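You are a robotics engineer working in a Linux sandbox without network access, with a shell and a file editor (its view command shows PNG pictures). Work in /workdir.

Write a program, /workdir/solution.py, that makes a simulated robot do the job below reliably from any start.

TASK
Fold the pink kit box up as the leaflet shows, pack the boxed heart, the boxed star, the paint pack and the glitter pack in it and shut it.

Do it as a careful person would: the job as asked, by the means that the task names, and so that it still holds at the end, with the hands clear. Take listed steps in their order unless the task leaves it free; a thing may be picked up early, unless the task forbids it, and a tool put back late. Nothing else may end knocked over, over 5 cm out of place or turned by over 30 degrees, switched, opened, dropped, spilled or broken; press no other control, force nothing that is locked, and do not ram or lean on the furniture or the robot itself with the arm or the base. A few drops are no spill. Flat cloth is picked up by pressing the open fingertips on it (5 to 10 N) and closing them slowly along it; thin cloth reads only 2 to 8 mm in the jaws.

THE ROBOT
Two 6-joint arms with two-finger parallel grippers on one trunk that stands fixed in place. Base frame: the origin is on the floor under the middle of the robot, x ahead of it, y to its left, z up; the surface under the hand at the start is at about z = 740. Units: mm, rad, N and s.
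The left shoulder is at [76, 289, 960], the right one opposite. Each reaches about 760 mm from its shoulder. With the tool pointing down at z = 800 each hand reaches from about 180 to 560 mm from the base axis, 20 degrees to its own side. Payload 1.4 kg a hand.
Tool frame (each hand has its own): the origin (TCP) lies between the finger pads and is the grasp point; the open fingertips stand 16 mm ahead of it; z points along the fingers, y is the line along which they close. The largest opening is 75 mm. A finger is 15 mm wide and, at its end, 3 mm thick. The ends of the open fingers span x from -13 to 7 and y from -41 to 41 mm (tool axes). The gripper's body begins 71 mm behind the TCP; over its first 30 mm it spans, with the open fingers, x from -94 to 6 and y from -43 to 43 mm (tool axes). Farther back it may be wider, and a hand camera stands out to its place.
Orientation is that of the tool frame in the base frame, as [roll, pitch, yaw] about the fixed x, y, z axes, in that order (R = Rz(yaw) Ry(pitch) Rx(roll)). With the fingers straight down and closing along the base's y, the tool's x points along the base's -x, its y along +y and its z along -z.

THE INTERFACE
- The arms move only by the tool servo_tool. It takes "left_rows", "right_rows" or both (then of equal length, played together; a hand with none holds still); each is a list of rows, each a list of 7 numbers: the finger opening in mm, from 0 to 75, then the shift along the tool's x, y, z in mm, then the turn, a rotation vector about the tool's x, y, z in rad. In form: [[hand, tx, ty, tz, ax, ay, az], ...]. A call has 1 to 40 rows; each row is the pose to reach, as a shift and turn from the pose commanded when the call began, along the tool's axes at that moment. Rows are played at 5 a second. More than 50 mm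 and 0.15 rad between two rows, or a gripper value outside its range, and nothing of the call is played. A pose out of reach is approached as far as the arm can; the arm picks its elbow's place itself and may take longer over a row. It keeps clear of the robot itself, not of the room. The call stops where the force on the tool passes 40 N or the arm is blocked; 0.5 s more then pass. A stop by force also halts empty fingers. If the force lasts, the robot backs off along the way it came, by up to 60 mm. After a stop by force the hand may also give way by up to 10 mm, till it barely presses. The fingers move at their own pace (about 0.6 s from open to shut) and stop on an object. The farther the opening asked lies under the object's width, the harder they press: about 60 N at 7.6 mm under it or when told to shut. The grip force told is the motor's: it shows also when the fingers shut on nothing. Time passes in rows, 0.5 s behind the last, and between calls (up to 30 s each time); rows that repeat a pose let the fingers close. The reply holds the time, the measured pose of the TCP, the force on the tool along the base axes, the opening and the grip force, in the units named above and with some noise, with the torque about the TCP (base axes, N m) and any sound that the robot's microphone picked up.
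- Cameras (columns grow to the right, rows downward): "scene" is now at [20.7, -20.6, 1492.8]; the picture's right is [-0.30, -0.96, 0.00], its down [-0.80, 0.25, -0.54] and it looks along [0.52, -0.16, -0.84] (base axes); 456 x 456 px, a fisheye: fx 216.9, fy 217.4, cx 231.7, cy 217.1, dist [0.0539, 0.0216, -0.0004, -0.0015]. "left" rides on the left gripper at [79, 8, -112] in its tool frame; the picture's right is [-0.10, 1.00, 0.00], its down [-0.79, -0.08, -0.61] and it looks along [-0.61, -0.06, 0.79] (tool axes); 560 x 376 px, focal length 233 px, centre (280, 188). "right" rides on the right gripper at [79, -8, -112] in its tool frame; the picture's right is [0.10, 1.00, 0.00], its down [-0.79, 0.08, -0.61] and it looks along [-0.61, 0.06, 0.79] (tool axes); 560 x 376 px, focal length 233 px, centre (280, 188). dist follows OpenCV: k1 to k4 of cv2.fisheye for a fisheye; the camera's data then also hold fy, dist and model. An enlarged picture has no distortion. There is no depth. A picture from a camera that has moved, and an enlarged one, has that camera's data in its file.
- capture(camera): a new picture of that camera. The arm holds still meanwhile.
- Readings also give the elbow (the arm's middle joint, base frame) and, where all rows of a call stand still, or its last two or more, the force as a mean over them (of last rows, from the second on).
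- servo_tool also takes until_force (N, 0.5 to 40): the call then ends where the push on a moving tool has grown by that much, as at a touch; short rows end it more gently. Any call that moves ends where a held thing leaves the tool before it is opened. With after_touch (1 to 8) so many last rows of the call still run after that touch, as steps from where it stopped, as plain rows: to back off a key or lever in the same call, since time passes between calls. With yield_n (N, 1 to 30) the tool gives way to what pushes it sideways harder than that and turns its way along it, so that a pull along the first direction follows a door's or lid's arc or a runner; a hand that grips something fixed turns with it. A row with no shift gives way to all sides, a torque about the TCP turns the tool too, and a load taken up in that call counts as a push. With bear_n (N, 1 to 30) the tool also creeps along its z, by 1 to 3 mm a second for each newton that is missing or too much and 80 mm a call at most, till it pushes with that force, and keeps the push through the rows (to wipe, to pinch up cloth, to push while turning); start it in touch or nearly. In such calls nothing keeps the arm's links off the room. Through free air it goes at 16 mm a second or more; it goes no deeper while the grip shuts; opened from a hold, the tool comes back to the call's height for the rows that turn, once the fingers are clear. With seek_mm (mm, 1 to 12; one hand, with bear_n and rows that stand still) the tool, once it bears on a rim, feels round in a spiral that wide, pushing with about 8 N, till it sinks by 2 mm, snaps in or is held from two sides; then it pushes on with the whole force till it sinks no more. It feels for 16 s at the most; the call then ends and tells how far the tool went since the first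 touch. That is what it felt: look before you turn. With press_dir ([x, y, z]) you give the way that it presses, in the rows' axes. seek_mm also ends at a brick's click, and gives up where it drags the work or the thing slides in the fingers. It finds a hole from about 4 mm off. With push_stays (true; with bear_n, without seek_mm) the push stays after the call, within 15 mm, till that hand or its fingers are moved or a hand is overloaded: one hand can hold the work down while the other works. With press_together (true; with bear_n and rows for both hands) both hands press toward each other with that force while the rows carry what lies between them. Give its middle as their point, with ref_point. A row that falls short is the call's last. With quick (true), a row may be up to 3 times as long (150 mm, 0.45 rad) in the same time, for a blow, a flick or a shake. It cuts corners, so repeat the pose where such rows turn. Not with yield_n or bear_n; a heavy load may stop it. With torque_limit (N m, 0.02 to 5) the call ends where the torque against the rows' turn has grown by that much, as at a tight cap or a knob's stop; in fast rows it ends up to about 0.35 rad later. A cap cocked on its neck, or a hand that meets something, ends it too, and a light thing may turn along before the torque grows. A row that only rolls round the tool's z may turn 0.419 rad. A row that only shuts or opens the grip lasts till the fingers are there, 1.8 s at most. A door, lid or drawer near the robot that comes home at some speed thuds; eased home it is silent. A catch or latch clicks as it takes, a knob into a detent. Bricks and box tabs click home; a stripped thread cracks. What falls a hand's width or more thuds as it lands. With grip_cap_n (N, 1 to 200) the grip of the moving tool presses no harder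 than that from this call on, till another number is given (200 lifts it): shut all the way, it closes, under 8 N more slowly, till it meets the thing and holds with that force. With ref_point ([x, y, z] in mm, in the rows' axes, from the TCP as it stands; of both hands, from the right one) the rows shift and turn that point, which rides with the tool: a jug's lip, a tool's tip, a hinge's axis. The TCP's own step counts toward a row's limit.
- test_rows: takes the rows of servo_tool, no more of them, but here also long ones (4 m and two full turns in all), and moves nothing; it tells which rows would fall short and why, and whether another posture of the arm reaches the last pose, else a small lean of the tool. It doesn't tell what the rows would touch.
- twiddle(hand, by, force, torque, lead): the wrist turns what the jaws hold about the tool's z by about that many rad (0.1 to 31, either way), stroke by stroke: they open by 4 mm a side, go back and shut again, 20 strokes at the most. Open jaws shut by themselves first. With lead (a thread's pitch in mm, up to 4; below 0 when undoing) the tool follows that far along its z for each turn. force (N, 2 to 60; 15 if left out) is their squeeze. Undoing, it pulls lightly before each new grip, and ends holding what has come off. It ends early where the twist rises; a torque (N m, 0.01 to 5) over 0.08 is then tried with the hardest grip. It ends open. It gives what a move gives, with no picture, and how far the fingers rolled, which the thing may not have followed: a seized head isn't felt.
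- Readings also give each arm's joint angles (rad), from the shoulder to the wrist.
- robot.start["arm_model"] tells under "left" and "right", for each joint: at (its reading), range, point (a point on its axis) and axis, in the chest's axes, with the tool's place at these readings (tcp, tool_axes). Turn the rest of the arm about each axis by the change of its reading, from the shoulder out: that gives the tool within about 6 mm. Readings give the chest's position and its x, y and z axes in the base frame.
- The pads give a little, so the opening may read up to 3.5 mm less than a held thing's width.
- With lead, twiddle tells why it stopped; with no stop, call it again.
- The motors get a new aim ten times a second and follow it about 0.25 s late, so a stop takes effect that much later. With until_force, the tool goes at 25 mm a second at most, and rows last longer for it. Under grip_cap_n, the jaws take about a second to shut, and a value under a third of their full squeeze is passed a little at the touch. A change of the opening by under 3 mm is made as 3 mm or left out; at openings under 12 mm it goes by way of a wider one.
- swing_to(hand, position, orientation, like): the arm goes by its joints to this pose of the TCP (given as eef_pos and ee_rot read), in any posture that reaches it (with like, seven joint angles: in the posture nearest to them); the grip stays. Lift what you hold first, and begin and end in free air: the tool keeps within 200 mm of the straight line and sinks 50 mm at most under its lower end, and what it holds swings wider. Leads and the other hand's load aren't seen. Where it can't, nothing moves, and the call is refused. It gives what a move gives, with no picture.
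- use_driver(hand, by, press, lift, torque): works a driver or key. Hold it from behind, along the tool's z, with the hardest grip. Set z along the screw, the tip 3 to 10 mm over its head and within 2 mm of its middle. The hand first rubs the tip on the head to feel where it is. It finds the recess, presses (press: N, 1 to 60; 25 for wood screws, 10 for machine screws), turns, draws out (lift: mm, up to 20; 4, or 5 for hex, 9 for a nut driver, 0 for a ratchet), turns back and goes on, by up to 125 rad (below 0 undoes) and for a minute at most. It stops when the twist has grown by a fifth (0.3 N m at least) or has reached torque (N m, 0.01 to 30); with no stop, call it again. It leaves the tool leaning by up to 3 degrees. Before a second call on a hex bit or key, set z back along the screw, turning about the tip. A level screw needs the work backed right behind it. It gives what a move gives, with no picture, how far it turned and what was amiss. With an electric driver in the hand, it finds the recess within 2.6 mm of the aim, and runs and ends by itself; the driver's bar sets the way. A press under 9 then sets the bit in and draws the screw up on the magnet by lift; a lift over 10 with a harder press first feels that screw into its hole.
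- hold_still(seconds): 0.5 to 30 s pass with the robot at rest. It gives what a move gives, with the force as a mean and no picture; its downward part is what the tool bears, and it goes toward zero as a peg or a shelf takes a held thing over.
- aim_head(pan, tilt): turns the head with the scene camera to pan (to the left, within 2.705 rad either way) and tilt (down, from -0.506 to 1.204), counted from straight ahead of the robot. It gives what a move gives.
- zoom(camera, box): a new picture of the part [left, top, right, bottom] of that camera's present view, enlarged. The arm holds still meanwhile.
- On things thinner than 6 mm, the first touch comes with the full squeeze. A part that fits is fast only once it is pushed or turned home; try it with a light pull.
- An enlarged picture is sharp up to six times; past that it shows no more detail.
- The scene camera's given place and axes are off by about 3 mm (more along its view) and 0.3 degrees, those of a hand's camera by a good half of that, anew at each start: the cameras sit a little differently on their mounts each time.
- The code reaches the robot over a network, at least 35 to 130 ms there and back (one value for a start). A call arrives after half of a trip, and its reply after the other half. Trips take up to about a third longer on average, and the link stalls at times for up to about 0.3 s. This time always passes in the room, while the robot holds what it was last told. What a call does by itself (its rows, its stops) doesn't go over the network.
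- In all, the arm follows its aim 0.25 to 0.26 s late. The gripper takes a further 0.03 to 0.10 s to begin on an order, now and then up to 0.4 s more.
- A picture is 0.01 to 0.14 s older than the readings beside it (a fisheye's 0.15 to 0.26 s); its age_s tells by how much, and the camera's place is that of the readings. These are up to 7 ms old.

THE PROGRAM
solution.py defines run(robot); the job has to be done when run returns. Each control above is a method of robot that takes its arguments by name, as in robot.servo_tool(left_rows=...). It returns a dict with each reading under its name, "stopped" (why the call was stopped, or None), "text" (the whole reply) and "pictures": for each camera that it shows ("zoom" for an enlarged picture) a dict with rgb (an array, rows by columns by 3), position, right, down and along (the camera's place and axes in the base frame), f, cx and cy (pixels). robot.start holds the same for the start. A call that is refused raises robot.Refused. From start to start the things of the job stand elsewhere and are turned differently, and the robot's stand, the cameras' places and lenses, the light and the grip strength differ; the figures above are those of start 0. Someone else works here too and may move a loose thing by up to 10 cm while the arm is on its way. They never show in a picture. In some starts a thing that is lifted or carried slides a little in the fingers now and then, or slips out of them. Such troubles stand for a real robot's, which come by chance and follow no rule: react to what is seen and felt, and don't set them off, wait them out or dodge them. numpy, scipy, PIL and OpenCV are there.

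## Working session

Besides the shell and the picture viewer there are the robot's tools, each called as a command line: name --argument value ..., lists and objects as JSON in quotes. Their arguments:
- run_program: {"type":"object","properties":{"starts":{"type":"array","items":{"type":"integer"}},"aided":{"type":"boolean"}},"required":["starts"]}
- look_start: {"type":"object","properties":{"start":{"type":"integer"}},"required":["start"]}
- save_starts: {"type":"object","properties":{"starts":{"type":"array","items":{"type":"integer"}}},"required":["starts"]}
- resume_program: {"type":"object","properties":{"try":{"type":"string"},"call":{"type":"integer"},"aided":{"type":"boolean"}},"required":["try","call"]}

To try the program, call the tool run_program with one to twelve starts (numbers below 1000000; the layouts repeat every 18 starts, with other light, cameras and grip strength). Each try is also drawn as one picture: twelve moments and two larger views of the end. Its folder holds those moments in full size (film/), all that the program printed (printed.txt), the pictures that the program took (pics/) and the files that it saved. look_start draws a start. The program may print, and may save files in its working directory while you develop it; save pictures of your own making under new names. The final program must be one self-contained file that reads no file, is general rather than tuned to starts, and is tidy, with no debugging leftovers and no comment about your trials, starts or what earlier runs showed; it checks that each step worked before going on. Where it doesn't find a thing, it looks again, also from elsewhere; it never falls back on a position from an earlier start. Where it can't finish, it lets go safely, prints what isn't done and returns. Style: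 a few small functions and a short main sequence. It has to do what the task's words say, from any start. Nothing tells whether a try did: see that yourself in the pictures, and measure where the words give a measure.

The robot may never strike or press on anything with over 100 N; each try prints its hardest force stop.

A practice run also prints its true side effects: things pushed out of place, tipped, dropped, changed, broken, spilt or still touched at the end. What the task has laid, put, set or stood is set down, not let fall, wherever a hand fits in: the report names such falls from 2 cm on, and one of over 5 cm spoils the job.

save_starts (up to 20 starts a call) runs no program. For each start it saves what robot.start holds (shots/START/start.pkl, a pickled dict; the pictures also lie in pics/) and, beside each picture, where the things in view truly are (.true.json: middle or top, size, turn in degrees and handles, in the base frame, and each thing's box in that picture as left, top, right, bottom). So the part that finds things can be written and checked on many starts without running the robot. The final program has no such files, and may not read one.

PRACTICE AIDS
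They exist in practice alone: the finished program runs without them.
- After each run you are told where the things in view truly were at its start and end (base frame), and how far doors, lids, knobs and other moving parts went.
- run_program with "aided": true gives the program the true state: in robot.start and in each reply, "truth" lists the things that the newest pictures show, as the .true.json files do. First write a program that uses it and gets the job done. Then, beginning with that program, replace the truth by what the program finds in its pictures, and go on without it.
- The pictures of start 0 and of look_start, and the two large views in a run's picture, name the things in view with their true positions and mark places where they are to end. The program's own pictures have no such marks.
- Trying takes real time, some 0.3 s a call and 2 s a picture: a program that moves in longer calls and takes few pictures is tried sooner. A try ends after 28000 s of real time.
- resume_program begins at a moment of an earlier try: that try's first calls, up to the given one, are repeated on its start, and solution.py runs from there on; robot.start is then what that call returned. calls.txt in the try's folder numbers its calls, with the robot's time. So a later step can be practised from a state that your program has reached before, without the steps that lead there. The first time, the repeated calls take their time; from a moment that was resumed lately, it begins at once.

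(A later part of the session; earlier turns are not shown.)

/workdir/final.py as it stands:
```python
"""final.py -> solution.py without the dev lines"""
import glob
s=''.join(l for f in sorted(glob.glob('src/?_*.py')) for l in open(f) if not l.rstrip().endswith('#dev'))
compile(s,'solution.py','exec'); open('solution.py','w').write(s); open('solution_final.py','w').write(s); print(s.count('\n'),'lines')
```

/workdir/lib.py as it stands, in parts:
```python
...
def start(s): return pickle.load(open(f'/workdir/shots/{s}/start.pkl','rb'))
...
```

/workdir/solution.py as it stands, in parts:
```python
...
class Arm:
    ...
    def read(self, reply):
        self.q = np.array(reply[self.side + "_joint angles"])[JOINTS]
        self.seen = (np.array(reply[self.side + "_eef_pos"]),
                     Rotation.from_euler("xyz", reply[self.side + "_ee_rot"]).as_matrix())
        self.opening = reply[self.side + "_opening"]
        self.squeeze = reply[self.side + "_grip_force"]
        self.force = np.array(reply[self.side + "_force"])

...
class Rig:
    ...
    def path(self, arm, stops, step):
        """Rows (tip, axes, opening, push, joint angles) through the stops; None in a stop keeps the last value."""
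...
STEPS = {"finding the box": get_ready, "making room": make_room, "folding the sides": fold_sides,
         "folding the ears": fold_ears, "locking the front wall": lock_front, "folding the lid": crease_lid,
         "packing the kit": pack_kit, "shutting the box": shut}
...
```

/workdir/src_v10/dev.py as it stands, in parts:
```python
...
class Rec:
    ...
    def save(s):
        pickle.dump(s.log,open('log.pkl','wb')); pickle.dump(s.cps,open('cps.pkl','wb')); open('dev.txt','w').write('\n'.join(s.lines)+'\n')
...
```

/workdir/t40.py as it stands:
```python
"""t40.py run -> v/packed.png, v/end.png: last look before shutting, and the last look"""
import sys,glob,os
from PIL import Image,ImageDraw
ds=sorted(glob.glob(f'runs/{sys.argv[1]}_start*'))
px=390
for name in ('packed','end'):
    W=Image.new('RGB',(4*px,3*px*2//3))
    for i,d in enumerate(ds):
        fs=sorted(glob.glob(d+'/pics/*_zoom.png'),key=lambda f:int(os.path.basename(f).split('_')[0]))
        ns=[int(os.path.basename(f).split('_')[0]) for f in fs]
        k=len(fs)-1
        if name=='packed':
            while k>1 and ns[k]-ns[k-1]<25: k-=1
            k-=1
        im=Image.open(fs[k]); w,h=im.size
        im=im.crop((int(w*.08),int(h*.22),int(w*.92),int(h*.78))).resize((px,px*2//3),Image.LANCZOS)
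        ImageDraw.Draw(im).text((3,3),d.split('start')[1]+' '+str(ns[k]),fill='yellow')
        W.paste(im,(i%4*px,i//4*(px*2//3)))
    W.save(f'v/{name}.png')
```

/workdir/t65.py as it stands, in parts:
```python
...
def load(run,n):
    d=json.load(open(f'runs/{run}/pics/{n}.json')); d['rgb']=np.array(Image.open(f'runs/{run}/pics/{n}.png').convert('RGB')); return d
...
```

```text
truly, at the start (base frame, mm): pink kit box middle [426.0, 76.0, 741.0], turned -97.0 degrees; boxed heart middle [515.0, 393.0, 748.0], turned -154.0 degrees; pink kit box inside top [428.0, 76.0, 743.0], turned -97.0 degrees; boxed star middle [603.0, 285.0, 748.0], turned 173.0 degrees; paint pack middle [332.0, -235.0, 748.0], turned 28.0 degrees; glitter pack middle [459.0, -212.0, 748.0], turned 72.0 degrees; pink kit box right front ear middle [327.0, -23.0, 741.0], turned to -0.0 degrees (shut 90.0, open 0.0); pink kit box right side middle [414.0, -33.0, 741.0], turned to 0.0 degrees (shut 90.0, open 0.0); pink kit box inner wall middle [291.0, 91.0, 741.0], turned to 0.0 degrees (shut 90.0, open 0.0); pink kit box wall top middle [317.0, 88.0, 741.0], turned to -0.0 degrees (shut 90.0, open 0.0); pink kit box front wall middle [342.0, 85.0, 741.0], turned to -0.0 degrees (shut 90.0, open 0.0); pink kit box right back ear middle [497.0, -42.0, 741.0], turned to 0.0 degrees (shut 90.0, open 0.0); pink kit box back wall middle [510.0, 66.0, 741.0], turned to -0.0 degrees (shut 90.0, open 0.0); pink kit box left front ear middle [352.0, 194.0, 741.0], turned to -0.0 degrees (shut 90.0, open 0.0); pink kit box left side middle [439.0, 184.0, 741.0], turned to 0.0 degrees (shut 90.0, open 0.0); pink kit box right lid wing middle [580.0, -41.0, 741.0], turned to 0.0 degrees (shut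 90.0, open 0.0)
truly, at the end (base frame, mm): pink kit box middle [382.0, 2.0, 741.0], turned 178.0 degrees; pink kit box inside top [382.0, 0.0, 743.0], turned 178.0 degrees; boxed star middle [347.0, -20.0, 751.0], turned -2.0 degrees; pink kit box wall top middle [384.0, 61.0, 787.0], turned to 90.2 degrees (shut 90.0, open 0.0); end wall middle [338.0, -630.0, 762.0], turned -87.0 degrees; pink kit box back wall middle [380.0, -61.0, 764.0], turned to 87.2 degrees (shut 90.0, open 0.0); pink kit box front wall middle [385.0, 64.0, 764.0], turned to 89.3 degrees (shut 90.0, open 0.0); pink kit box inner wall middle [384.0, 57.0, 764.0], turned to 88.9 degrees (shut 90.0, open 0.0); end wall middle [408.0, -630.0, 762.0], turned -93.0 degrees; pink kit box lid flap middle [384.0, 52.0, 767.0], turned to 86.1 degrees (shut 90.0, open 0.0); pink kit box lid middle [382.0, -5.0, 786.0], turned to 93.4 degrees (shut 90.0, open 0.0); pink kit box right lid wing middle [303.0, 0.0, 769.0], turned to 98.6 degrees (shut 90.0, open 0.0); long wall middle [488.0, -615.0, 762.0], turned -92.0 degrees; pink kit box right side middle [296.0, 5.0, 764.0], turned to 89.6 degrees (shut 90.0, open 0.0); pink kit box left lid wing middle [463.0, -6.0, 769.0], turned to 94.8 degrees (shut 90.0, open 0.0); pink kit box left side middle [469.0, -1.0, 764.0], turned to 89.3 degrees (shut 90.0, open 0.0)
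truly, parts that move: pink kit box right front ear turns from 90 (shut) to 0 (open) degrees: -0 at the start, -5 to 144.1 on the way, 89.6 at the end; pink kit box right side turns from 90 (shut) to 0 (open) degrees: 0 at the start, 0 to 136.8 on the way, 89.6 at the end; pink kit box inner wall turns from 90 (shut) to 0 (open) degrees: 0 at the start, 0 to 108.3 on the way, 88.9 at the end; pink kit box wall top turns from 90 (shut) to 0 (open) degrees: -0 at the start, -0.2 to 96.3 on the way, 90.2 at the end; pink kit box front wall turns from 90 (shut) to 0 (open) degrees: -0 at the start, -1.9 to 90.7 on the way, 89.3 at the end; pink kit box right back ear turns from 90 (shut) to 0 (open) degrees: 0 at the start, -5 to 143.5 on the way, 89.4 at the end; pink kit box back wall turns from 90 (shut) to 0 (open) degrees: -0 at the start, -1.2 to 90.6 on the way, 87.2 at the end; pink kit box left front ear turns from 90 (shut) to 0 (open) degrees: -0 at the start, -4.8 to 144.2 on the way, 89.6 at the end
Trouble while folding the side: a move was stopped: stopped in row 22 (right hand): the force on the tool passed its limit at 40 N (the readings are from after the stop); the commanded pose is now the measured one.
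Trouble while folding the side: a move was stopped: stopped in row 22 (right hand): the force on the tool passed its limit at 40 N (the readings are from after the stop); the commanded pose is now the measured one.
The box is folded, packed and shut.

start 1044: the program ran to its end; ended at 1230 s after 470 calls; force stops 1, the hardest at 40 N; side effects: none; picture: runs/066_start1044/film.png
truly, at the start (base frame, mm): pink kit box middle [411.0, 4.0, 741.0], turned 71.0 degrees; boxed heart middle [322.0, 235.0, 748.0], turned -110.0 degrees; pink kit box inside top [409.0, 4.0, 743.0], turned 71.0 degrees; boxed star middle [510.0, 234.0, 748.0], turned -174.0 degrees; paint pack middle [509.0, -190.0, 748.0], turned 133.0 degrees; glitter pack middle [289.0, -423.0, 748.0], turned -175.0 degrees; pink kit box left back ear middle [296.0, -72.0, 741.0], turned to 0.0 degrees (shut 90.0, open 0.0); pink kit box left side middle [375.0, -99.0, 741.0], turned to 0.0 degrees (shut 90.0, open 0.0); pink kit box left lid wing middle [222.0, -35.0, 741.0], turned to 0.0 degrees (shut 90.0, open 0.0); pink kit box lid middle [257.0, 58.0, 741.0], turned to -0.0 degrees (shut 90.0, open 0.0); pink kit box left front ear middle [457.0, -128.0, 741.0], turned to -0.0 degrees (shut 90.0, open 0.0); pink kit box right lid wing middle [287.0, 151.0, 741.0], turned to 0.0 degrees (shut 90.0, open 0.0); pink kit box lid flap middle [187.0, 82.0, 741.0], turned to 0.0 degrees (shut 90.0, open 0.0); pink kit box back wall middle [331.0, 31.0, 741.0], turned to -0.0 degrees (shut 90.0, open 0.0); pink kit box right back ear middle [368.0, 134.0, 741.0], turned to 0.0 degrees (shut 90.0, open 0.0); pink kit box front wall middle [491.0, -24.0, 741.0], turned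 to -0.0 degrees (shut 90.0, open 0.0)
truly, at the end (base frame, mm): pink kit box middle [380.0, -4.0, 741.0], turned -179.0 degrees; boxed star middle [345.0, -30.0, 751.0], turned 1.0 degrees; pink kit box wall top middle [379.0, 55.0, 787.0], turned to 89.9 degrees (shut 90.0, open 0.0); pink kit box back wall middle [380.0, -66.0, 764.0], turned to 87.2 degrees (shut 90.0, open 0.0); pink kit box front wall middle [379.0, 58.0, 764.0], turned to 89.3 degrees (shut 90.0, open 0.0); pink kit box inner wall middle [379.0, 51.0, 764.0], turned to 89.2 degrees (shut 90.0, open 0.0); pink kit box lid flap middle [379.0, 47.0, 768.0], turned to 86.7 degrees (shut 90.0, open 0.0); pink kit box right lid wing middle [300.0, -9.0, 770.0], turned to 97.3 degrees (shut 90.0, open 0.0); pink kit box lid middle [380.0, -11.0, 786.0], turned to 92.8 degrees (shut 90.0, open 0.0); pink kit box right side middle [293.0, -4.0, 764.0], turned to 90.1 degrees (shut 90.0, open 0.0); end wall middle [308.0, -730.0, 762.0], turned -93.0 degrees; end wall middle [238.0, -730.0, 762.0], turned -87.0 degrees; pink kit box left lid wing middle [459.0, -7.0, 770.0], turned to 98.5 degrees (shut 90.0, open 0.0); long wall middle [388.0, -715.0, 762.0], turned -92.0 degrees
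truly, parts that move: pink kit box left back ear turns from 90 (shut) to 0 (open) degrees: 0 at the start, -8.4 to 144.5 on the way, 89.3 at the end; pink kit box left side turns from 90 (shut) to 0 (open) degrees: 0 at the start, 0 to 138.5 on the way, 89.2 at the end; pink kit box left lid wing turns from 90 (shut) to 0 (open) degrees: 0 at the start, 0 to 164.6 on the way, 98.5 at the end; pink kit box lid turns from 90 (shut) to 0 (open) degrees: -0 at the start, -0.4 to 92.8 on the way, 92.8 at the end; pink kit box left front ear turns from 90 (shut) to 0 (open) degrees: -0 at the start, -8.4 to 144.4 on the way, 89.6 at the end; pink kit box right lid wing turns from 90 (shut) to 0 (open) degrees: 0 at the start, 0 to 163.1 on the way, 97.3 at the end; pink kit box lid flap turns from 90 (shut) to 0 (open) degrees: 0 at the start, 0 to 130 on the way, 86.7 at the end; pink kit box back wall turns from 90 (shut) to 0 (open) degrees: -0 at the start, -1.5 to 90.6 on the way, 87.2 at the end
Trouble while folding the side: a move was stopped: stopped in row 21 (left hand): the force on the tool passed its limit at 40 N (the readings are from after the stop); the commanded pose is now the measured one.
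The box is folded, packed and shut.

start 1045: the program ran to its end; ended at 1289 s after 514 calls; force stops 1, the hardest at 40 N; side effects: none; picture: runs/066_start1045/film.png
truly, at the start (base frame, mm): pink kit box middle [414.0, -51.0, 741.0], turned 54.0 degrees; boxed heart middle [556.0, 202.0, 748.0], turned -63.0 degrees; pink kit box inside top [413.0, -50.0, 743.0], turned 54.0 degrees; boxed star middle [399.0, 227.0, 748.0], turned -178.0 degrees; paint pack middle [433.0, -296.0, 748.0], turned 114.0 degrees; glitter pack middle [567.0, -229.0, 748.0], turned 44.0 degrees; pink kit box left back ear middle [283.0, -90.0, 741.0], turned to 0.0 degrees (shut 90.0, open 0.0); pink kit box left side middle [350.0, -139.0, 741.0], turned to 0.0 degrees (shut 90.0, open 0.0); pink kit box left lid wing middle [222.0, -33.0, 741.0], turned to 0.0 degrees (shut 90.0, open 0.0); pink kit box left front ear middle [421.0, -190.0, 741.0], turned to -0.0 degrees (shut 90.0, open 0.0); pink kit box back wall middle [346.0, -1.0, 741.0], turned to -0.0 degrees (shut 90.0, open 0.0); pink kit box lid middle [282.0, 45.0, 741.0], turned to -0.0 degrees (shut 90.0, open 0.0); pink kit box front wall middle [483.0, -100.0, 741.0], turned to -0.0 degrees (shut 90.0, open 0.0); pink kit box wall top middle [504.0, -115.0, 741.0], turned to -0.0 degrees (shut 90.0, open 0.0); pink kit box inner wall middle [524.0, -130.0, 741.0], turned to -0.0 degrees (shut 90.0, open 0.0); pink kit box lid flap middle [222.0, 88.0, 741.0], turned to -0.0 degrees (shut 90.0, open 0.0)
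truly, at the end (base frame, mm): pink kit box middle [370.0, 3.0, 741.0], turned -178.0 degrees; boxed star middle [337.0, -22.0, 751.0], turned 2.0 degrees; pink kit box wall top middle [368.0, 61.0, 787.0], turned to 89.9 degrees (shut 90.0, open 0.0); pink kit box front wall middle [368.0, 65.0, 764.0], turned to 89.3 degrees (shut 90.0, open 0.0); pink kit box inner wall middle [368.0, 57.0, 764.0], turned to 89.2 degrees (shut 90.0, open 0.0); pink kit box back wall middle [372.0, -60.0, 764.0], turned to 87.2 degrees (shut 90.0, open 0.0); pink kit box lid flap middle [369.0, 53.0, 769.0], turned to 87.0 degrees (shut 90.0, open 0.0); pink kit box right lid wing middle [290.0, -4.0, 770.0], turned to 95.5 degrees (shut 90.0, open 0.0); pink kit box lid middle [370.0, -4.0, 787.0], turned to 92.5 degrees (shut 90.0, open 0.0); pink kit box right side middle [284.0, 0.0, 764.0], turned to 90.1 degrees (shut 90.0, open 0.0); pink kit box left lid wing middle [450.0, 1.0, 770.0], turned to 96.8 degrees (shut 90.0, open 0.0); pink kit box left side middle [457.0, 6.0, 764.0], turned to 89.2 degrees (shut 90.0, open 0.0); end wall middle [338.0, -730.0, 762.0], turned -87.0 degrees
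truly, parts that move: pink kit box left back ear turns from 90 (shut) to 0 (open) degrees: 0 at the start, -11.3 to 144.9 on the way, 89.3 at the end; pink kit box left side turns from 90 (shut) to 0 (open) degrees: 0 at the start, 0 to 139.9 on the way, 89.2 at the end; pink kit box left lid wing turns from 90 (shut) to 0 (open) degrees: 0 at the start, 0 to 161.7 on the way, 96.8 at the end; pink kit box left front ear turns from 90 (shut) to 0 (open) degrees: -0 at the start, -11.4 to 144.2 on the way, 89.6 at the end; pink kit box back wall turns from 90 (shut) to 0 (open) degrees: -0 at the start, -1 to 90.6 on the way, 87.2 at the end; pink kit box lid turns from 90 (shut) to 0 (open) degrees: -0 at the start, -0.2 to 92.5 on the way, 92.5 at the end; pink kit box front wall turns from 90 (shut) to 0 (open) degrees: -0 at the start, -0.8 to 90.7 on the way, 89.3 at the end; pink kit box wall top turns from 90 (shut) to 0 (open) degrees: -0 at the start, -0.3 to 97.5 on the way, 89.9 at the end
Trouble while folding the wing: a move was stopped: out of reach.
Trouble while folding the wing: a move was stopped: out of reach.
The box is folded, packed and shut.

start 1046: the program ran to its end; ended at 1250 s after 503 calls; force stops 0; side effects: none; picture: runs/066_start1046/film.png
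truly, at the start (base frame, mm): pink kit box middle [438.0, -60.0, 741.0], turned -93.0 degrees; boxed heart middle [400.0, 140.0, 748.0], turned 15.0 degrees; pink kit box inside top [439.0, -60.0, 743.0], turned -93.0 degrees; boxed star middle [581.0, 243.0, 748.0], turned -26.0 degrees; paint pack middle [323.0, -294.0, 748.0], turned 126.0 degrees; glitter pack middle [513.0, -271.0, 748.0], turned 54.0 degrees; pink kit box right front ear middle [345.0, -163.0, 741.0], turned to -0.0 degrees (shut 90.0, open 0.0); pink kit box inner wall middle [302.0, -52.0, 741.0], turned to 0.0 degrees (shut 90.0, open 0.0); pink kit box wall top middle [328.0, -53.0, 741.0], turned to -0.0 degrees (shut 90.0, open 0.0); pink kit box front wall middle [353.0, -55.0, 741.0], turned to -0.0 degrees (shut 90.0, open 0.0); pink kit box right side middle [431.0, -169.0, 741.0], turned to 0.0 degrees (shut 90.0, open 0.0); pink kit box right back ear middle [515.0, -173.0, 741.0], turned to 0.0 degrees (shut 90.0, open 0.0); pink kit box left front ear middle [357.0, 54.0, 741.0], turned to -0.0 degrees (shut 90.0, open 0.0); pink kit box back wall middle [522.0, -65.0, 741.0], turned to -0.0 degrees (shut 90.0, open 0.0); pink kit box left side middle [444.0, 49.0, 741.0], turned to 0.0 degrees (shut 90.0, open 0.0); pink kit box right lid wing middle [597.0, -168.0, 741.0], turned to 0.0 degrees (shut 90.0, open 0.0)
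truly, at the end (base frame, mm): pink kit box middle [376.0, -2.0, 741.0], turned 180.0 degrees; pink kit box inside top [376.0, -4.0, 743.0], turned 180.0 degrees; boxed star middle [341.0, -26.0, 751.0], turned 179.0 degrees; pink kit box wall top middle [376.0, 57.0, 787.0], turned to 89.0 degrees (shut 90.0, open 0.0); pink kit box back wall middle [376.0, -65.0, 764.0], turned to 87.2 degrees (shut 90.0, open 0.0); pink kit box front wall middle [376.0, 60.0, 764.0], turned to 89.3 degrees (shut 90.0, open 0.0); pink kit box inner wall middle [376.0, 53.0, 764.0], turned to 90.1 degrees (shut 90.0, open 0.0); pink kit box lid flap middle [376.0, 48.0, 769.0], turned to 86.8 degrees (shut 90.0, open 0.0); pink kit box lid middle [376.0, -9.0, 787.0], turned to 92.7 degrees (shut 90.0, open 0.0); pink kit box right lid wing middle [295.0, -6.0, 770.0], turned to 95.1 degrees (shut 90.0, open 0.0); pink kit box right side middle [290.0, -1.0, 764.0], turned to 90.1 degrees (shut 90.0, open 0.0); pink kit box left lid wing middle [456.0, -7.0, 770.0], turned to 96.1 degrees (shut 90.0, open 0.0); end wall middle [338.0, -730.0, 762.0], turned -87.0 degrees
truly, parts that move: pink kit box right front ear turns from 90 (shut) to 0 (open) degrees: -0 at the start, -4.2 to 144.7 on the way, 89.6 at the end; pink kit box inner wall turns from 90 (shut) to 0 (open) degrees: 0 at the start, 0 to 108.2 on the way, 90.1 at the end; pink kit box wall top turns from 90 (shut) to 0 (open) degrees: -0 at the start, -0.2 to 96.2 on the way, 89 at the end; pink kit box front wall turns from 90 (shut) to 0 (open) degrees: -0 at the start, -2.7 to 90.6 on the way, 89.3 at the end; pink kit box right side turns from 90 (shut) to 0 (open) degrees: 0 at the start, 0 to 136.5 on the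 way, 90.1 at the end; pink kit box right back ear turns from 90 (shut) to 0 (open) degrees: 0 at the start, -4.2 to 144.1 on the way, 89.4 at the end; pink kit box left front ear turns from 90 (shut) to 0 (open) degrees: -0 at the start, -7.3 to 144.1 on the way, 89.6 at the end; pink kit box back wall turns from 90 (shut) to 0 (open) degrees: -0 at the start, -4.6 to 90.6 on the way, 87.2 at the end
Trouble while moving the paint pack aside: the fingers do not get round the paint pack.
The box is folded, packed and shut.
```

```bash
cd /workdir && python3 t40.py 066; cat runs/065_start1028/calls.txt | sed -n 100,126p; cat build.py
```

```text
100 148.4 s servo_tool
101 150.0 s servo_tool
102 153.6 s servo_tool
103 153.6 s zoom
104 155.0 s zoom
105 155.5 s zoom
106 160.9 s servo_tool
107 160.9 s capture
108 162.8 s servo_tool
109 164.3 s servo_tool
110 167.9 s servo_tool
111 167.9 s zoom
112 169.4 s zoom
113 170.0 s zoom
114 175.2 s servo_tool
115 175.2 s capture
116 177.1 s servo_tool
117 178.4 s servo_tool
118 182.0 s servo_tool
119 182.1 s zoom
120 183.4 s zoom
121 184.0 s zoom
122 189.0 s servo_tool
123 189.1 s capture
124 190.8 s servo_tool
125 192.2 s servo_tool
126 196.0 s servo_tool
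"""build.py exp.py upto [run checkpoint [from]] -> solution.py (dev build)"""
import sys,glob,pickle,base64
s=''.join(open(f).read() for f in sorted(glob.glob('src/?_*.py')))+open('src/dev.py').read()+open(sys.argv[1]).read()
res=None; frm=None
if len(sys.argv)>3:
    cp=pickle.load(open((glob.glob(f'runs/{sys.argv[3]}/cps.pkl')+glob.glob(f'runs/{sys.argv[3]}*/cps.pkl'))[0],'rb'))[sys.argv[4]]; res=base64.b64encode(pickle.dumps(cp)).decode(); print('resume at call',cp[0]); frm=sys.argv[-1]
s+=f'\nRESUME={res!r}\nFROM={frm!r}\nUPTO={sys.argv[2]!r}\n'
compile(s,'solution.py','exec'); open('solution.py','w').write(s)
```

View /workdir/v/packed.png

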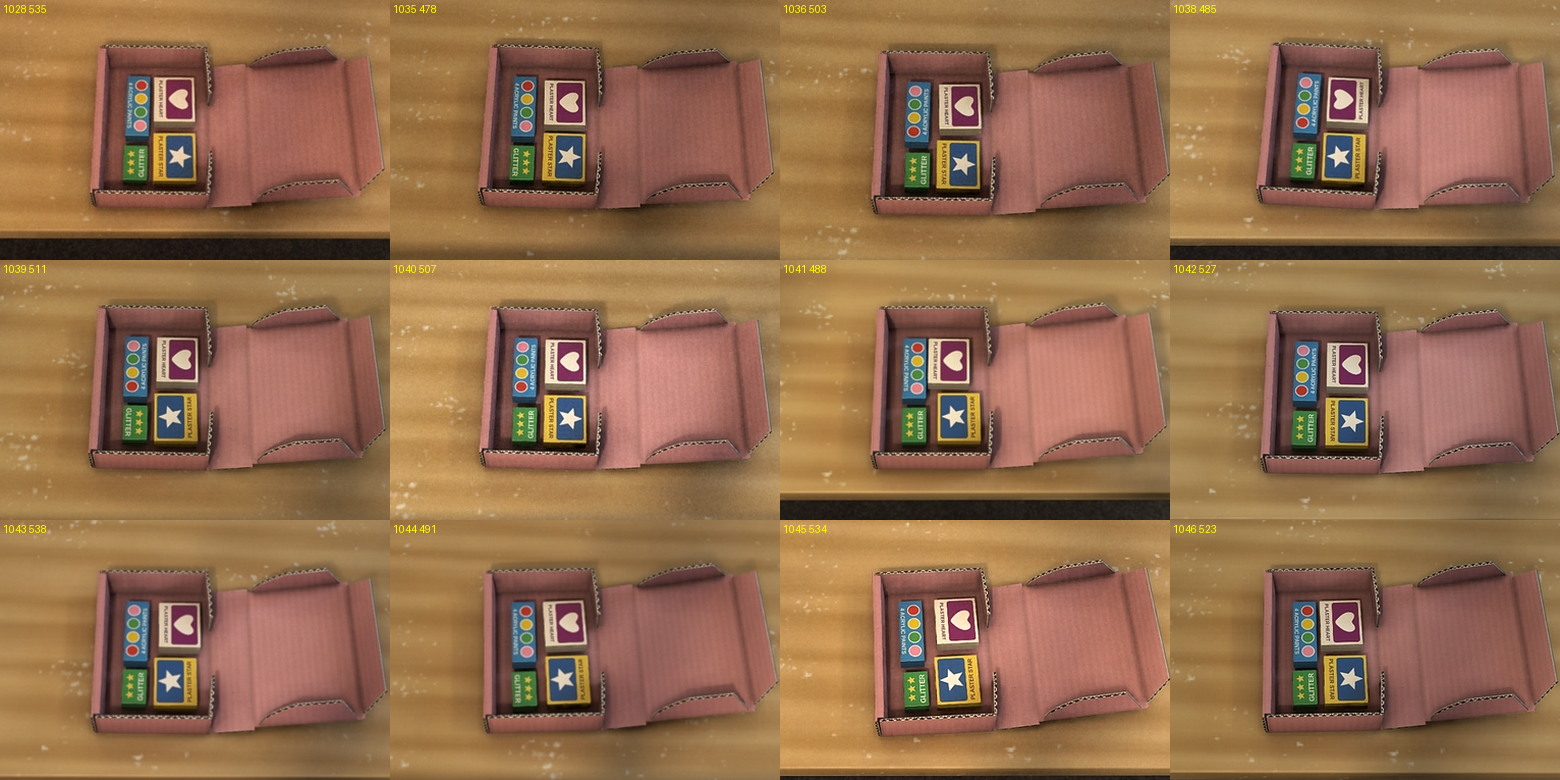

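View /workdir/v/end.png

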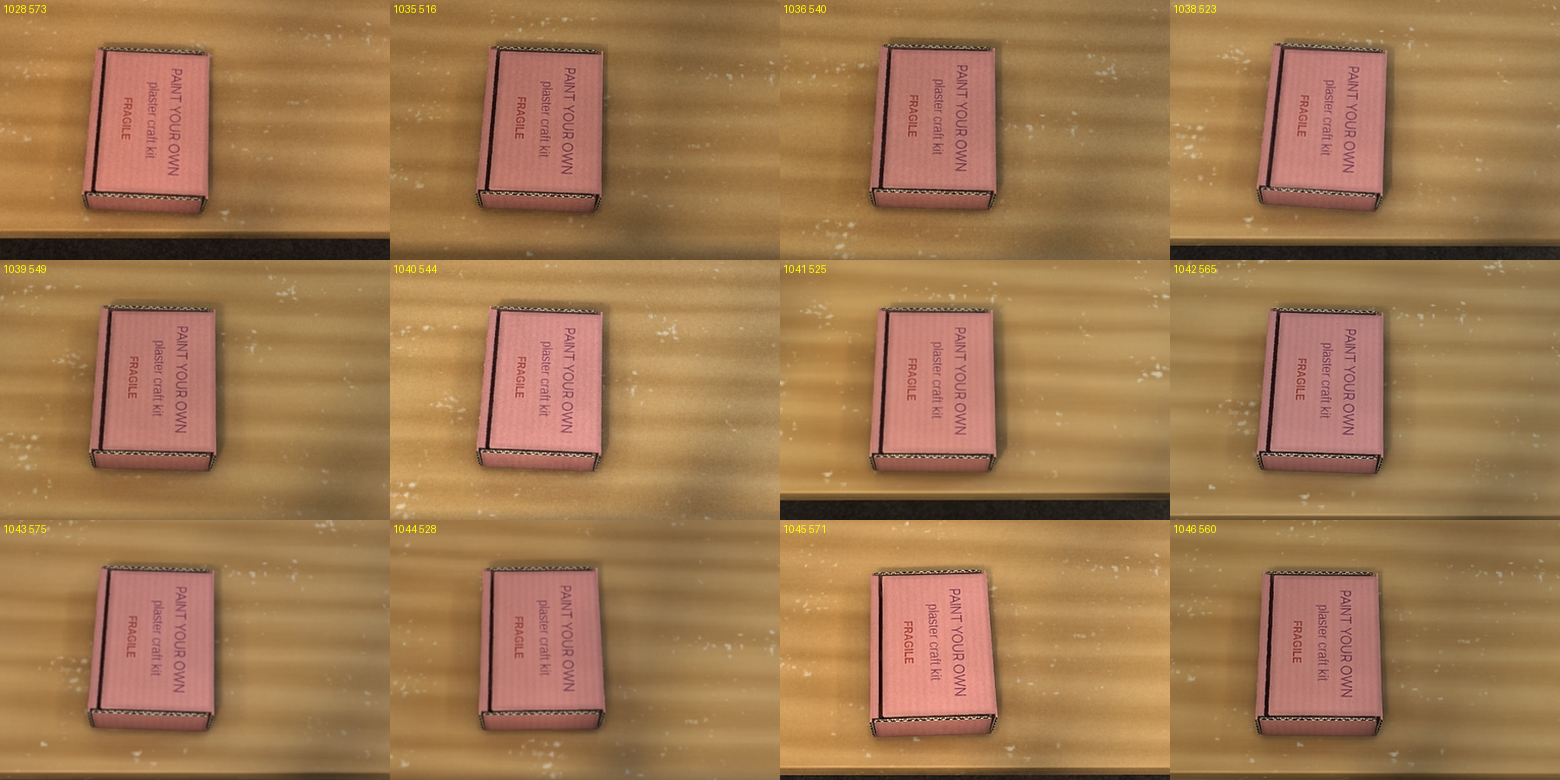

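```bash
cd /workdir && python3 - <<'EOF'
import pickle
m=pickle.load(open('shots/2/start.pkl','rb'))['arm_model']
s=open('solution_v10.py').read()
s+=f'''

MODEL = {m!r}
_run, _spot, _pack_kit = run, spot_item, pack_kit
def blind_pack(rig, box):
    global spot_item
    def spot_item(view, item, within=np.inf):
        if hasattr(view, "mount"):
            print("hand camera made blind for", item.name)
            return False
        return _spot(view, item, within)
    _pack_kit(rig, box)
STEPS["packing the kit"] = blind_pack
class Wrap:
    def __init__(s, r):
        s.r, s.start = r, dict(r.start)
        s.start.setdefault("arm_model", MODEL)
    def __getattr__(s, n): return getattr(s.r, n)
def run(robot):
    _run(Wrap(robot))
'''
compile(s,'x','exec'); open('solution.py','w').write(s)
EOF
```

```text
(no output)
```

resume_program --try "065_start1028" --call 110

```text
start 1028: the program ran to its end; ended at 1429 s after 475 calls; force stops 1, the hardest at 42 N; side effects: none; picture: runs/067_start1028/film.png
truly, at the start (base frame, mm): pink kit box middle [438.0, -60.0, 741.0], turned -93.0 degrees; boxed heart middle [400.0, 140.0, 748.0], turned 15.0 degrees; pink kit box inside top [439.0, -60.0, 743.0], turned -93.0 degrees; boxed star middle [581.0, 243.0, 748.0], turned -26.0 degrees; paint pack middle [323.0, -294.0, 748.0], turned 126.0 degrees; glitter pack middle [513.0, -271.0, 748.0], turned 54.0 degrees; pink kit box left front ear middle [357.0, 54.0, 741.0], turned to -0.0 degrees (shut 90.0, open 0.0); pink kit box left side middle [444.0, 49.0, 741.0], turned to 0.0 degrees (shut 90.0, open 0.0); pink kit box inner wall middle [302.0, -52.0, 741.0], turned to 0.0 degrees (shut 90.0, open 0.0); pink kit box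 wall top middle [328.0, -53.0, 741.0], turned to -0.0 degrees (shut 90.0, open 0.0); pink kit box front wall middle [353.0, -55.0, 741.0], turned to -0.0 degrees (shut 90.0, open 0.0); pink kit box right front ear middle [345.0, -163.0, 741.0], turned to -0.0 degrees (shut 90.0, open 0.0); pink kit box left back ear middle [528.0, 44.0, 741.0], turned to 0.0 degrees (shut 90.0, open 0.0); pink kit box right side middle [431.0, -169.0, 741.0], turned to 0.0 degrees (shut 90.0, open 0.0); pink kit box back wall middle [522.0, -65.0, 741.0], turned to -0.0 degrees (shut 90.0, open 0.0); pink kit box left lid wing middle [609.0, 29.0, 741.0], turned to 0.0 degrees (shut 90.0, open 0.0)
truly, at the end (base frame, mm): pink kit box middle [369.0, 2.0, 741.0], turned -179.0 degrees; boxed star middle [334.0, -23.0, 751.0], turned -179.0 degrees; pink kit box wall top middle [369.0, 60.0, 787.0], turned to 89.3 degrees (shut 90.0, open 0.0); pink kit box front wall middle [369.0, 64.0, 764.0], turned to 89.3 degrees (shut 90.0, open 0.0); pink kit box back wall middle [370.0, -61.0, 764.0], turned to 87.2 degrees (shut 90.0, open 0.0); pink kit box inner wall middle [369.0, 57.0, 764.0], turned to 89.8 degrees (shut 90.0, open 0.0); pink kit box lid flap middle [369.0, 52.0, 769.0], turned to 87.1 degrees (shut 90.0, open 0.0); pink kit box lid middle [369.0, -5.0, 787.0], turned to 92.4 degrees (shut 90.0, open 0.0); pink kit box right lid wing middle [289.0, -3.0, 771.0], turned to 95.2 degrees (shut 90.0, open 0.0); pink kit box right side middle [282.0, 1.0, 764.0], turned to 89.4 degrees (shut 90.0, open 0.0); pink kit box left lid wing middle [449.0, -2.0, 771.0], turned to 96.0 degrees (shut 90.0, open 0.0); end wall middle [338.0, -730.0, 762.0], turned -87.0 degrees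; pink kit box left side middle [456.0, 3.0, 764.0], turned to 89.2 degrees (shut 90.0, open 0.0)
truly, parts that move: pink kit box left front ear turns from 90 (shut) to 0 (open) degrees: -0 at the start, -11.7 to 144.6 on the way, 89.6 at the end; pink kit box left side turns from 90 (shut) to 0 (open) degrees: 0 at the start, 0 to 140.1 on the way, 89.2 at the end; pink kit box inner wall turns from 90 (shut) to 0 (open) degrees: 0 at the start, 0 to 108.7 on the way, 89.8 at the end; pink kit box wall top turns from 90 (shut) to 0 (open) degrees: -0 at the start, -0.1 to 97.1 on the way, 89.3 at the end; pink kit box front wall turns from 90 (shut) to 0 (open) degrees: -0 at the start, -2.5 to 91.4 on the way, 89.3 at the end; pink kit box right front ear turns from 90 (shut) to 0 (open) degrees: -0 at the start, -0.3 to 144.1 on the way, 89.6 at the end; pink kit box left back ear turns from 90 (shut) to 0 (open) degrees: 0 at the start, -11.7 to 143.8 on the way, 89.3 at the end; pink kit box right side turns from 90 (shut) to 0 (open) degrees: 0 at the start, 0 to 133 on the way, 89.4 at the end
hand camera made blind for paint pack
hand camera made blind for glitter pack
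hand camera made blind for boxed heart
hand camera made blind for boxed star
The box is folded, packed and shut.
```

```bash
cd /workdir && python3 final.py && cmp solution.py solution_v10.py && echo same; python3 - <<'EOF'
import glob,os
from PIL import Image,ImageDraw
d='runs/067_start1028'
num=lambda f:int(os.path.basename(f).split('_')[0])
ls=sorted(glob.glob(d+'/pics/*_left.png'),key=num); zs=sorted(glob.glob(d+'/pics/*_zoom.png'),key=num)
print([num(f) for f in ls])
ns=[num(f) for f in zs]; k=len(zs)-1
while ns[k]-ns[k-1]<25: k-=1
pick=[[f for f in ls if num(f)>0][7],zs[k-1],zs[-1]]
W=Image.new('RGB',(1500,420))
for i,f in enumerate(pick):
    im=Image.open(f); im.thumbnail((500,420)); ImageDraw.Draw(im).text((3,3),os.path.basename(f),fill='yellow'); W.paste(im,(500*i,0))
W.save('v/s.png')
EOF
python3 -m pyflakes solution.py 2>/dev/null; grep -n "#" solution.py; grep -n "open(\|import " solution.py
```

```text
1336 lines
same
[146, 148, 151, 153, 155, 157, 160, 192, 568, 591]
83:        self.limits[2, 0] += 0.56  # a nearly straight elbow follows badly
307:# The flat blank: each panel's parent and outline. The first edge is its crease. Side 1 is at +x, side -1 mirrors it.
1:import re
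2:from contextlib import suppress
3:from itertools import cycle, product, takewhile
5:import cv2
6:import numpy as np
7:from scipy.ndimage import map_coordinates
8:from scipy.spatial.transform import Rotation
```

View /workdir/v/s.png

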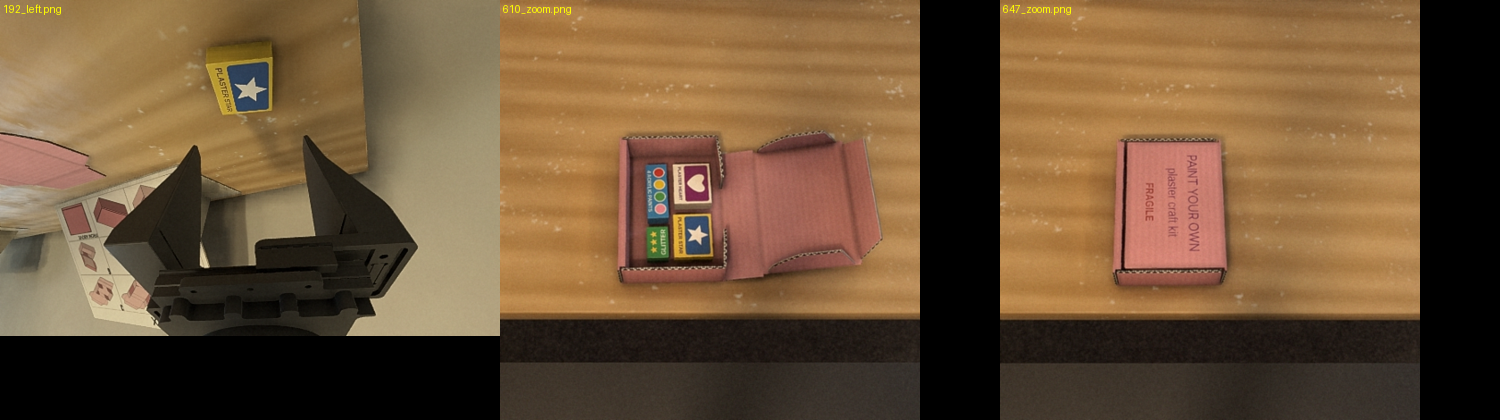

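run_program --starts '[1047,1048,1049,1050,1051,1052,1053,1054,1055,1056,1057,1058]'

```text
start 1047: the program ran to its end; ended at 1299 s after 513 calls; force stops 0; side effects: none; picture: runs/068_start1047/film.png
truly, at the start (base frame, mm): pink kit box middle [470.0, 31.0, 741.0], turned -100.0 degrees; boxed heart middle [357.0, 209.0, 748.0], turned 54.0 degrees; pink kit box inside top [472.0, 30.0, 743.0], turned -100.0 degrees; boxed star middle [522.0, 324.0, 748.0], turned -94.0 degrees; paint pack middle [374.0, -143.0, 748.0], turned -27.0 degrees; glitter pack middle [480.0, -254.0, 748.0], turned -73.0 degrees; pink kit box left front ear middle [404.0, 153.0, 741.0], turned to -0.0 degrees (shut 90.0, open 0.0); pink kit box right front ear middle [365.0, -61.0, 741.0], turned to -0.0 degrees (shut 90.0, open 0.0); pink kit box inner wall middle [337.0, 55.0, 741.0], turned to 0.0 degrees (shut 90.0, open 0.0); pink kit box wall top middle [362.0, 50.0, 741.0], turned to -0.0 degrees (shut 90.0, open 0.0); pink kit box right side middle [451.0, -77.0, 741.0], turned to 0.0 degrees (shut 90.0, open 0.0); pink kit box left side middle [489.0, 138.0, 741.0], turned to 0.0 degrees (shut 90.0, open 0.0); pink kit box front wall middle [387.0, 46.0, 741.0], turned to -0.0 degrees (shut 90.0, open 0.0); pink kit box right back ear middle [533.0, -91.0, 741.0], turned to 0.0 degrees (shut 90.0, open 0.0); pink kit box left back ear middle [572.0, 123.0, 741.0], turned to 0.0 degrees (shut 90.0, open 0.0); pink kit box back wall middle [553.0, 16.0, 741.0], turned to -0.0 degrees (shut 90.0, open 0.0)
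truly, at the end (base frame, mm): pink kit box middle [364.0, 0.0, 741.0], turned 179.0 degrees; pink kit box inside top [363.0, -2.0, 743.0], turned 179.0 degrees; boxed star middle [328.0, -26.0, 751.0], turned 180.0 degrees; end wall middle [388.0, -580.0, 762.0], turned -87.0 degrees; pink kit box wall top middle [365.0, 58.0, 787.0], turned to 88.9 degrees (shut 90.0, open 0.0); end wall middle [458.0, -580.0, 762.0], turned -93.0 degrees; pink kit box back wall middle [362.0, -63.0, 764.0], turned to 87.2 degrees (shut 90.0, open 0.0); pink kit box front wall middle [365.0, 62.0, 764.0], turned to 89.3 degrees (shut 90.0, open 0.0); pink kit box inner wall middle [365.0, 55.0, 764.0], turned to 90.1 degrees (shut 90.0, open 0.0); pink kit box lid flap middle [365.0, 50.0, 769.0], turned to 86.9 degrees (shut 90.0, open 0.0); long wall middle [538.0, -565.0, 762.0], turned -92.0 degrees; pink kit box lid middle [363.0, -7.0, 787.0], turned to 92.6 degrees (shut 90.0, open 0.0); pink kit box right lid wing middle [284.0, -3.0, 770.0], turned to 97.8 degrees (shut 90.0, open 0.0); pink kit box right side middle [277.0, 2.0, 764.0], turned to 90.7 degrees (shut 90.0, open 0.0); pink kit box left lid wing middle [443.0, -6.0, 770.0], turned to 98.4 degrees (shut 90.0, open 0.0); pink kit box left side middle [450.0, -2.0, 764.0], turned to 89.1 degrees (shut 90.0, open 0.0)
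truly, parts that move: pink kit box left front ear turns from 90 (shut) to 0 (open) degrees: -0 at the start, -4.3 to 143.7 on the way, 89.6 at the end; pink kit box right front ear turns from 90 (shut) to 0 (open) degrees: -0 at the start, -0 to 145 on the way, 89.6 at the end; pink kit box inner wall turns from 90 (shut) to 0 (open) degrees: 0 at the start, 0 to 109.4 on the way, 90.1 at the end; pink kit box wall top turns from 90 (shut) to 0 (open) degrees: -0 at the start, -0.3 to 96.5 on the way, 88.9 at the end; pink kit box right side turns from 90 (shut) to 0 (open) degrees: 0 at the start, 0 to 130.9 on the way, 90.7 at the end; pink kit box left side turns from 90 (shut) to 0 (open) degrees: 0 at the start, 0 to 136.5 on the way, 89.1 at the end; pink kit box front wall turns from 90 (shut) to 0 (open) degrees: -0 at the start, -4 to 97.1 on the way, 89.3 at the end; pink kit box right back ear turns from 90 (shut) to 0 (open) degrees: 0 at the start, 0 to 144.3 on the way, 89.4 at the end
Trouble while moving the paint pack aside: the item is not in the fingers.
Trouble while locking the front wall: the ears are in the inner wall's way.
The box is folded, packed and shut.

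start 1048: the program ran to its end; ended at 1370 s after 534 calls; force stops 2, the hardest at 40 N; side effects: none; picture: runs/068_start1048/film.png
truly, at the start (base frame, mm): pink kit box middle [358.0, -7.0, 741.0], turned -111.0 degrees; boxed heart middle [407.0, 271.0, 748.0], turned 132.0 degrees; pink kit box inside top [359.0, -7.0, 743.0], turned -111.0 degrees; boxed star middle [493.0, 189.0, 748.0], turned 17.0 degrees; paint pack middle [323.0, -271.0, 748.0], turned -113.0 degrees; glitter pack middle [476.0, -257.0, 748.0], turned 99.0 degrees; pink kit box left front ear middle [316.0, 126.0, 741.0], turned to -0.0 degrees (shut 90.0, open 0.0); pink kit box front wall middle [279.0, 24.0, 741.0], turned to -0.0 degrees (shut 90.0, open 0.0); pink kit box wall top middle [255.0, 33.0, 741.0], turned to -0.0 degrees (shut 90.0, open 0.0); pink kit box left side middle [397.0, 95.0, 741.0], turned to 0.0 degrees (shut 90.0, open 0.0); pink kit box inner wall middle [231.0, 42.0, 741.0], turned to -0.0 degrees (shut 90.0, open 0.0); pink kit box right side middle [318.0, -108.0, 741.0], turned to 0.0 degrees (shut 90.0, open 0.0); pink kit box right back ear middle [396.0, -139.0, 741.0], turned to 0.0 degrees (shut 90.0, open 0.0); pink kit box right front ear middle [237.0, -77.0, 741.0], turned to -0.0 degrees (shut 90.0, open 0.0); pink kit box left back ear middle [475.0, 64.0, 741.0], turned to 0.0 degrees (shut 90.0, open 0.0); pink kit box back wall middle [436.0, -37.0, 741.0], turned to -0.0 degrees (shut 90.0, open 0.0)
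truly, at the end (base frame, mm): pink kit box middle [384.0, -7.0, 741.0], turned -179.0 degrees; pink kit box inside top [384.0, -9.0, 743.0], turned -179.0 degrees; boxed star middle [350.0, -29.0, 751.0], turned -178.0 degrees; pink kit box wall top middle [383.0, 52.0, 787.0], turned to 90.1 degrees (shut 90.0, open 0.0); pink kit box back wall middle [385.0, -70.0, 764.0], turned to 87.3 degrees (shut 90.0, open 0.0); pink kit box front wall middle [383.0, 55.0, 764.0], turned to 89.3 degrees (shut 90.0, open 0.0); pink kit box inner wall middle [383.0, 48.0, 764.0], turned to 89.0 degrees (shut 90.0, open 0.0); pink kit box lid flap middle [383.0, 43.0, 767.0], turned to 86.0 degrees (shut 90.0, open 0.0); end wall middle [288.0, -680.0, 762.0], turned -87.0 degrees; end wall middle [358.0, -680.0, 762.0], turned -93.0 degrees; pink kit box right lid wing middle [304.0, -13.0, 769.0], turned to 97.9 degrees (shut 90.0, open 0.0); pink kit box lid middle [384.0, -14.0, 786.0], turned to 93.5 degrees (shut 90.0, open 0.0); pink kit box right side middle [297.0, -9.0, 764.0], turned to 89.4 degrees (shut 90.0, open 0.0); long wall middle [438.0, -665.0, 762.0], turned -92.0 degrees; long wall middle [508.0, -665.0, 762.0], turned -88.0 degrees; pink kit box left lid wing middle [464.0, -10.0, 769.0], turned to 97.2 degrees (shut 90.0, open 0.0)
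truly, parts that move: pink kit box left front ear turns from 90 (shut) to 0 (open) degrees: -0 at the start, -6.2 to 143.7 on the way, 89.6 at the end; pink kit box front wall turns from 90 (shut) to 0 (open) degrees: -0 at the start, -1.5 to 95.2 on the way, 89.3 at the end; pink kit box wall top turns from 90 (shut) to 0 (open) degrees: -0 at the start, -0.3 to 97.8 on the way, 90.1 at the end; pink kit box left side turns from 90 (shut) to 0 (open) degrees: 0 at the start, 0 to 137.4 on the way, 89.2 at the end; pink kit box inner wall turns from 90 (shut) to 0 (open) degrees: -0 at the start, -0 to 108.2 on the way, 89 at the end; pink kit box right side turns from 90 (shut) to 0 (open) degrees: 0 at the start, 0 to 128.8 on the way, 89.4 at the end; pink kit box right back ear turns from 90 (shut) to 0 (open) degrees: 0 at the start, 0 to 144.1 on the way, 89.4 at the end; pink kit box right front ear turns from 90 (shut) to 0 (open) degrees: -0 at the start, -0.1 to 144.5 on the way, 89.6 at the end
Trouble while folding the side: a move was stopped: stopped in row 22 (right hand): the force on the tool passed its limit at 40 N (the readings are from after the stop); the commanded pose is now the measured one.
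Trouble while locking the front wall: the ears are in the inner wall's way.
The box is folded, packed and shut.

start 1049: the program ran to its end; ended at 1205 s after 469 calls; force stops 1, the hardest at 41 N; side effects: none; picture: runs/068_start1049/film.png
truly, at the start (base frame, mm): pink kit box middle [397.0, 1.0, 741.0], turned -113.0 degrees; boxed heart middle [320.0, 213.0, 748.0], turned -135.0 degrees; pink kit box inside top [398.0, 1.0, 743.0], turned -113.0 degrees; boxed star middle [518.0, 233.0, 748.0], turned 160.0 degrees; paint pack middle [404.0, -342.0, 748.0], turned -115.0 degrees; glitter pack middle [447.0, -269.0, 748.0], turned -167.0 degrees; pink kit box right side middle [353.0, -99.0, 741.0], turned to 0.0 degrees (shut 90.0, open 0.0); pink kit box wall top middle [295.0, 45.0, 741.0], turned to -0.0 degrees (shut 90.0, open 0.0); pink kit box left front ear middle [360.0, 136.0, 741.0], turned to -0.0 degrees (shut 90.0, open 0.0); pink kit box front wall middle [319.0, 35.0, 741.0], turned to -0.0 degrees (shut 90.0, open 0.0); pink kit box inner wall middle [272.0, 55.0, 741.0], turned to 0.0 degrees (shut 90.0, open 0.0); pink kit box right front ear middle [274.0, -64.0, 741.0], turned to -0.0 degrees (shut 90.0, open 0.0); pink kit box right back ear middle [430.0, -132.0, 741.0], turned to 0.0 degrees (shut 90.0, open 0.0); pink kit box left side middle [440.0, 101.0, 741.0], turned to 0.0 degrees (shut 90.0, open 0.0); pink kit box back wall middle [474.0, -32.0, 741.0], turned to -0.0 degrees (shut 90.0, open 0.0); pink kit box left back ear middle [517.0, 68.0, 741.0], turned to 0.0 degrees (shut 90.0, open 0.0)
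truly, at the end (base frame, mm): pink kit box middle [384.0, 1.0, 741.0], turned 179.0 degrees; pink kit box inside top [384.0, 0.0, 743.0], turned 179.0 degrees; boxed star middle [350.0, -20.0, 751.0], turned 0.0 degrees; pink kit box wall top middle [384.0, 60.0, 787.0], turned to 89.0 degrees (shut 90.0, open 0.0); pink kit box back wall middle [383.0, -61.0, 764.0], turned to 87.2 degrees (shut 90.0, open 0.0); pink kit box front wall middle [384.0, 63.0, 764.0], turned to 89.3 degrees (shut 90.0, open 0.0); pink kit box inner wall middle [384.0, 56.0, 764.0], turned to 90.1 degrees (shut 90.0, open 0.0); pink kit box lid flap middle [384.0, 52.0, 768.0], turned to 86.6 degrees (shut 90.0, open 0.0); end wall middle [288.0, -680.0, 762.0], turned -87.0 degrees; pink kit box right lid wing middle [303.0, -2.0, 770.0], turned to 92.8 degrees (shut 90.0, open 0.0); pink kit box lid middle [384.0, -6.0, 786.0], turned to 92.9 degrees (shut 90.0, open 0.0); end wall middle [358.0, -680.0, 762.0], turned -93.0 degrees; pink kit box right side middle [297.0, 2.0, 764.0], turned to 90.0 degrees (shut 90.0, open 0.0); long wall middle [438.0, -665.0, 762.0], turned -92.0 degrees; pink kit box left lid wing middle [463.0, -4.0, 770.0], turned to 98.5 degrees (shut 90.0, open 0.0)
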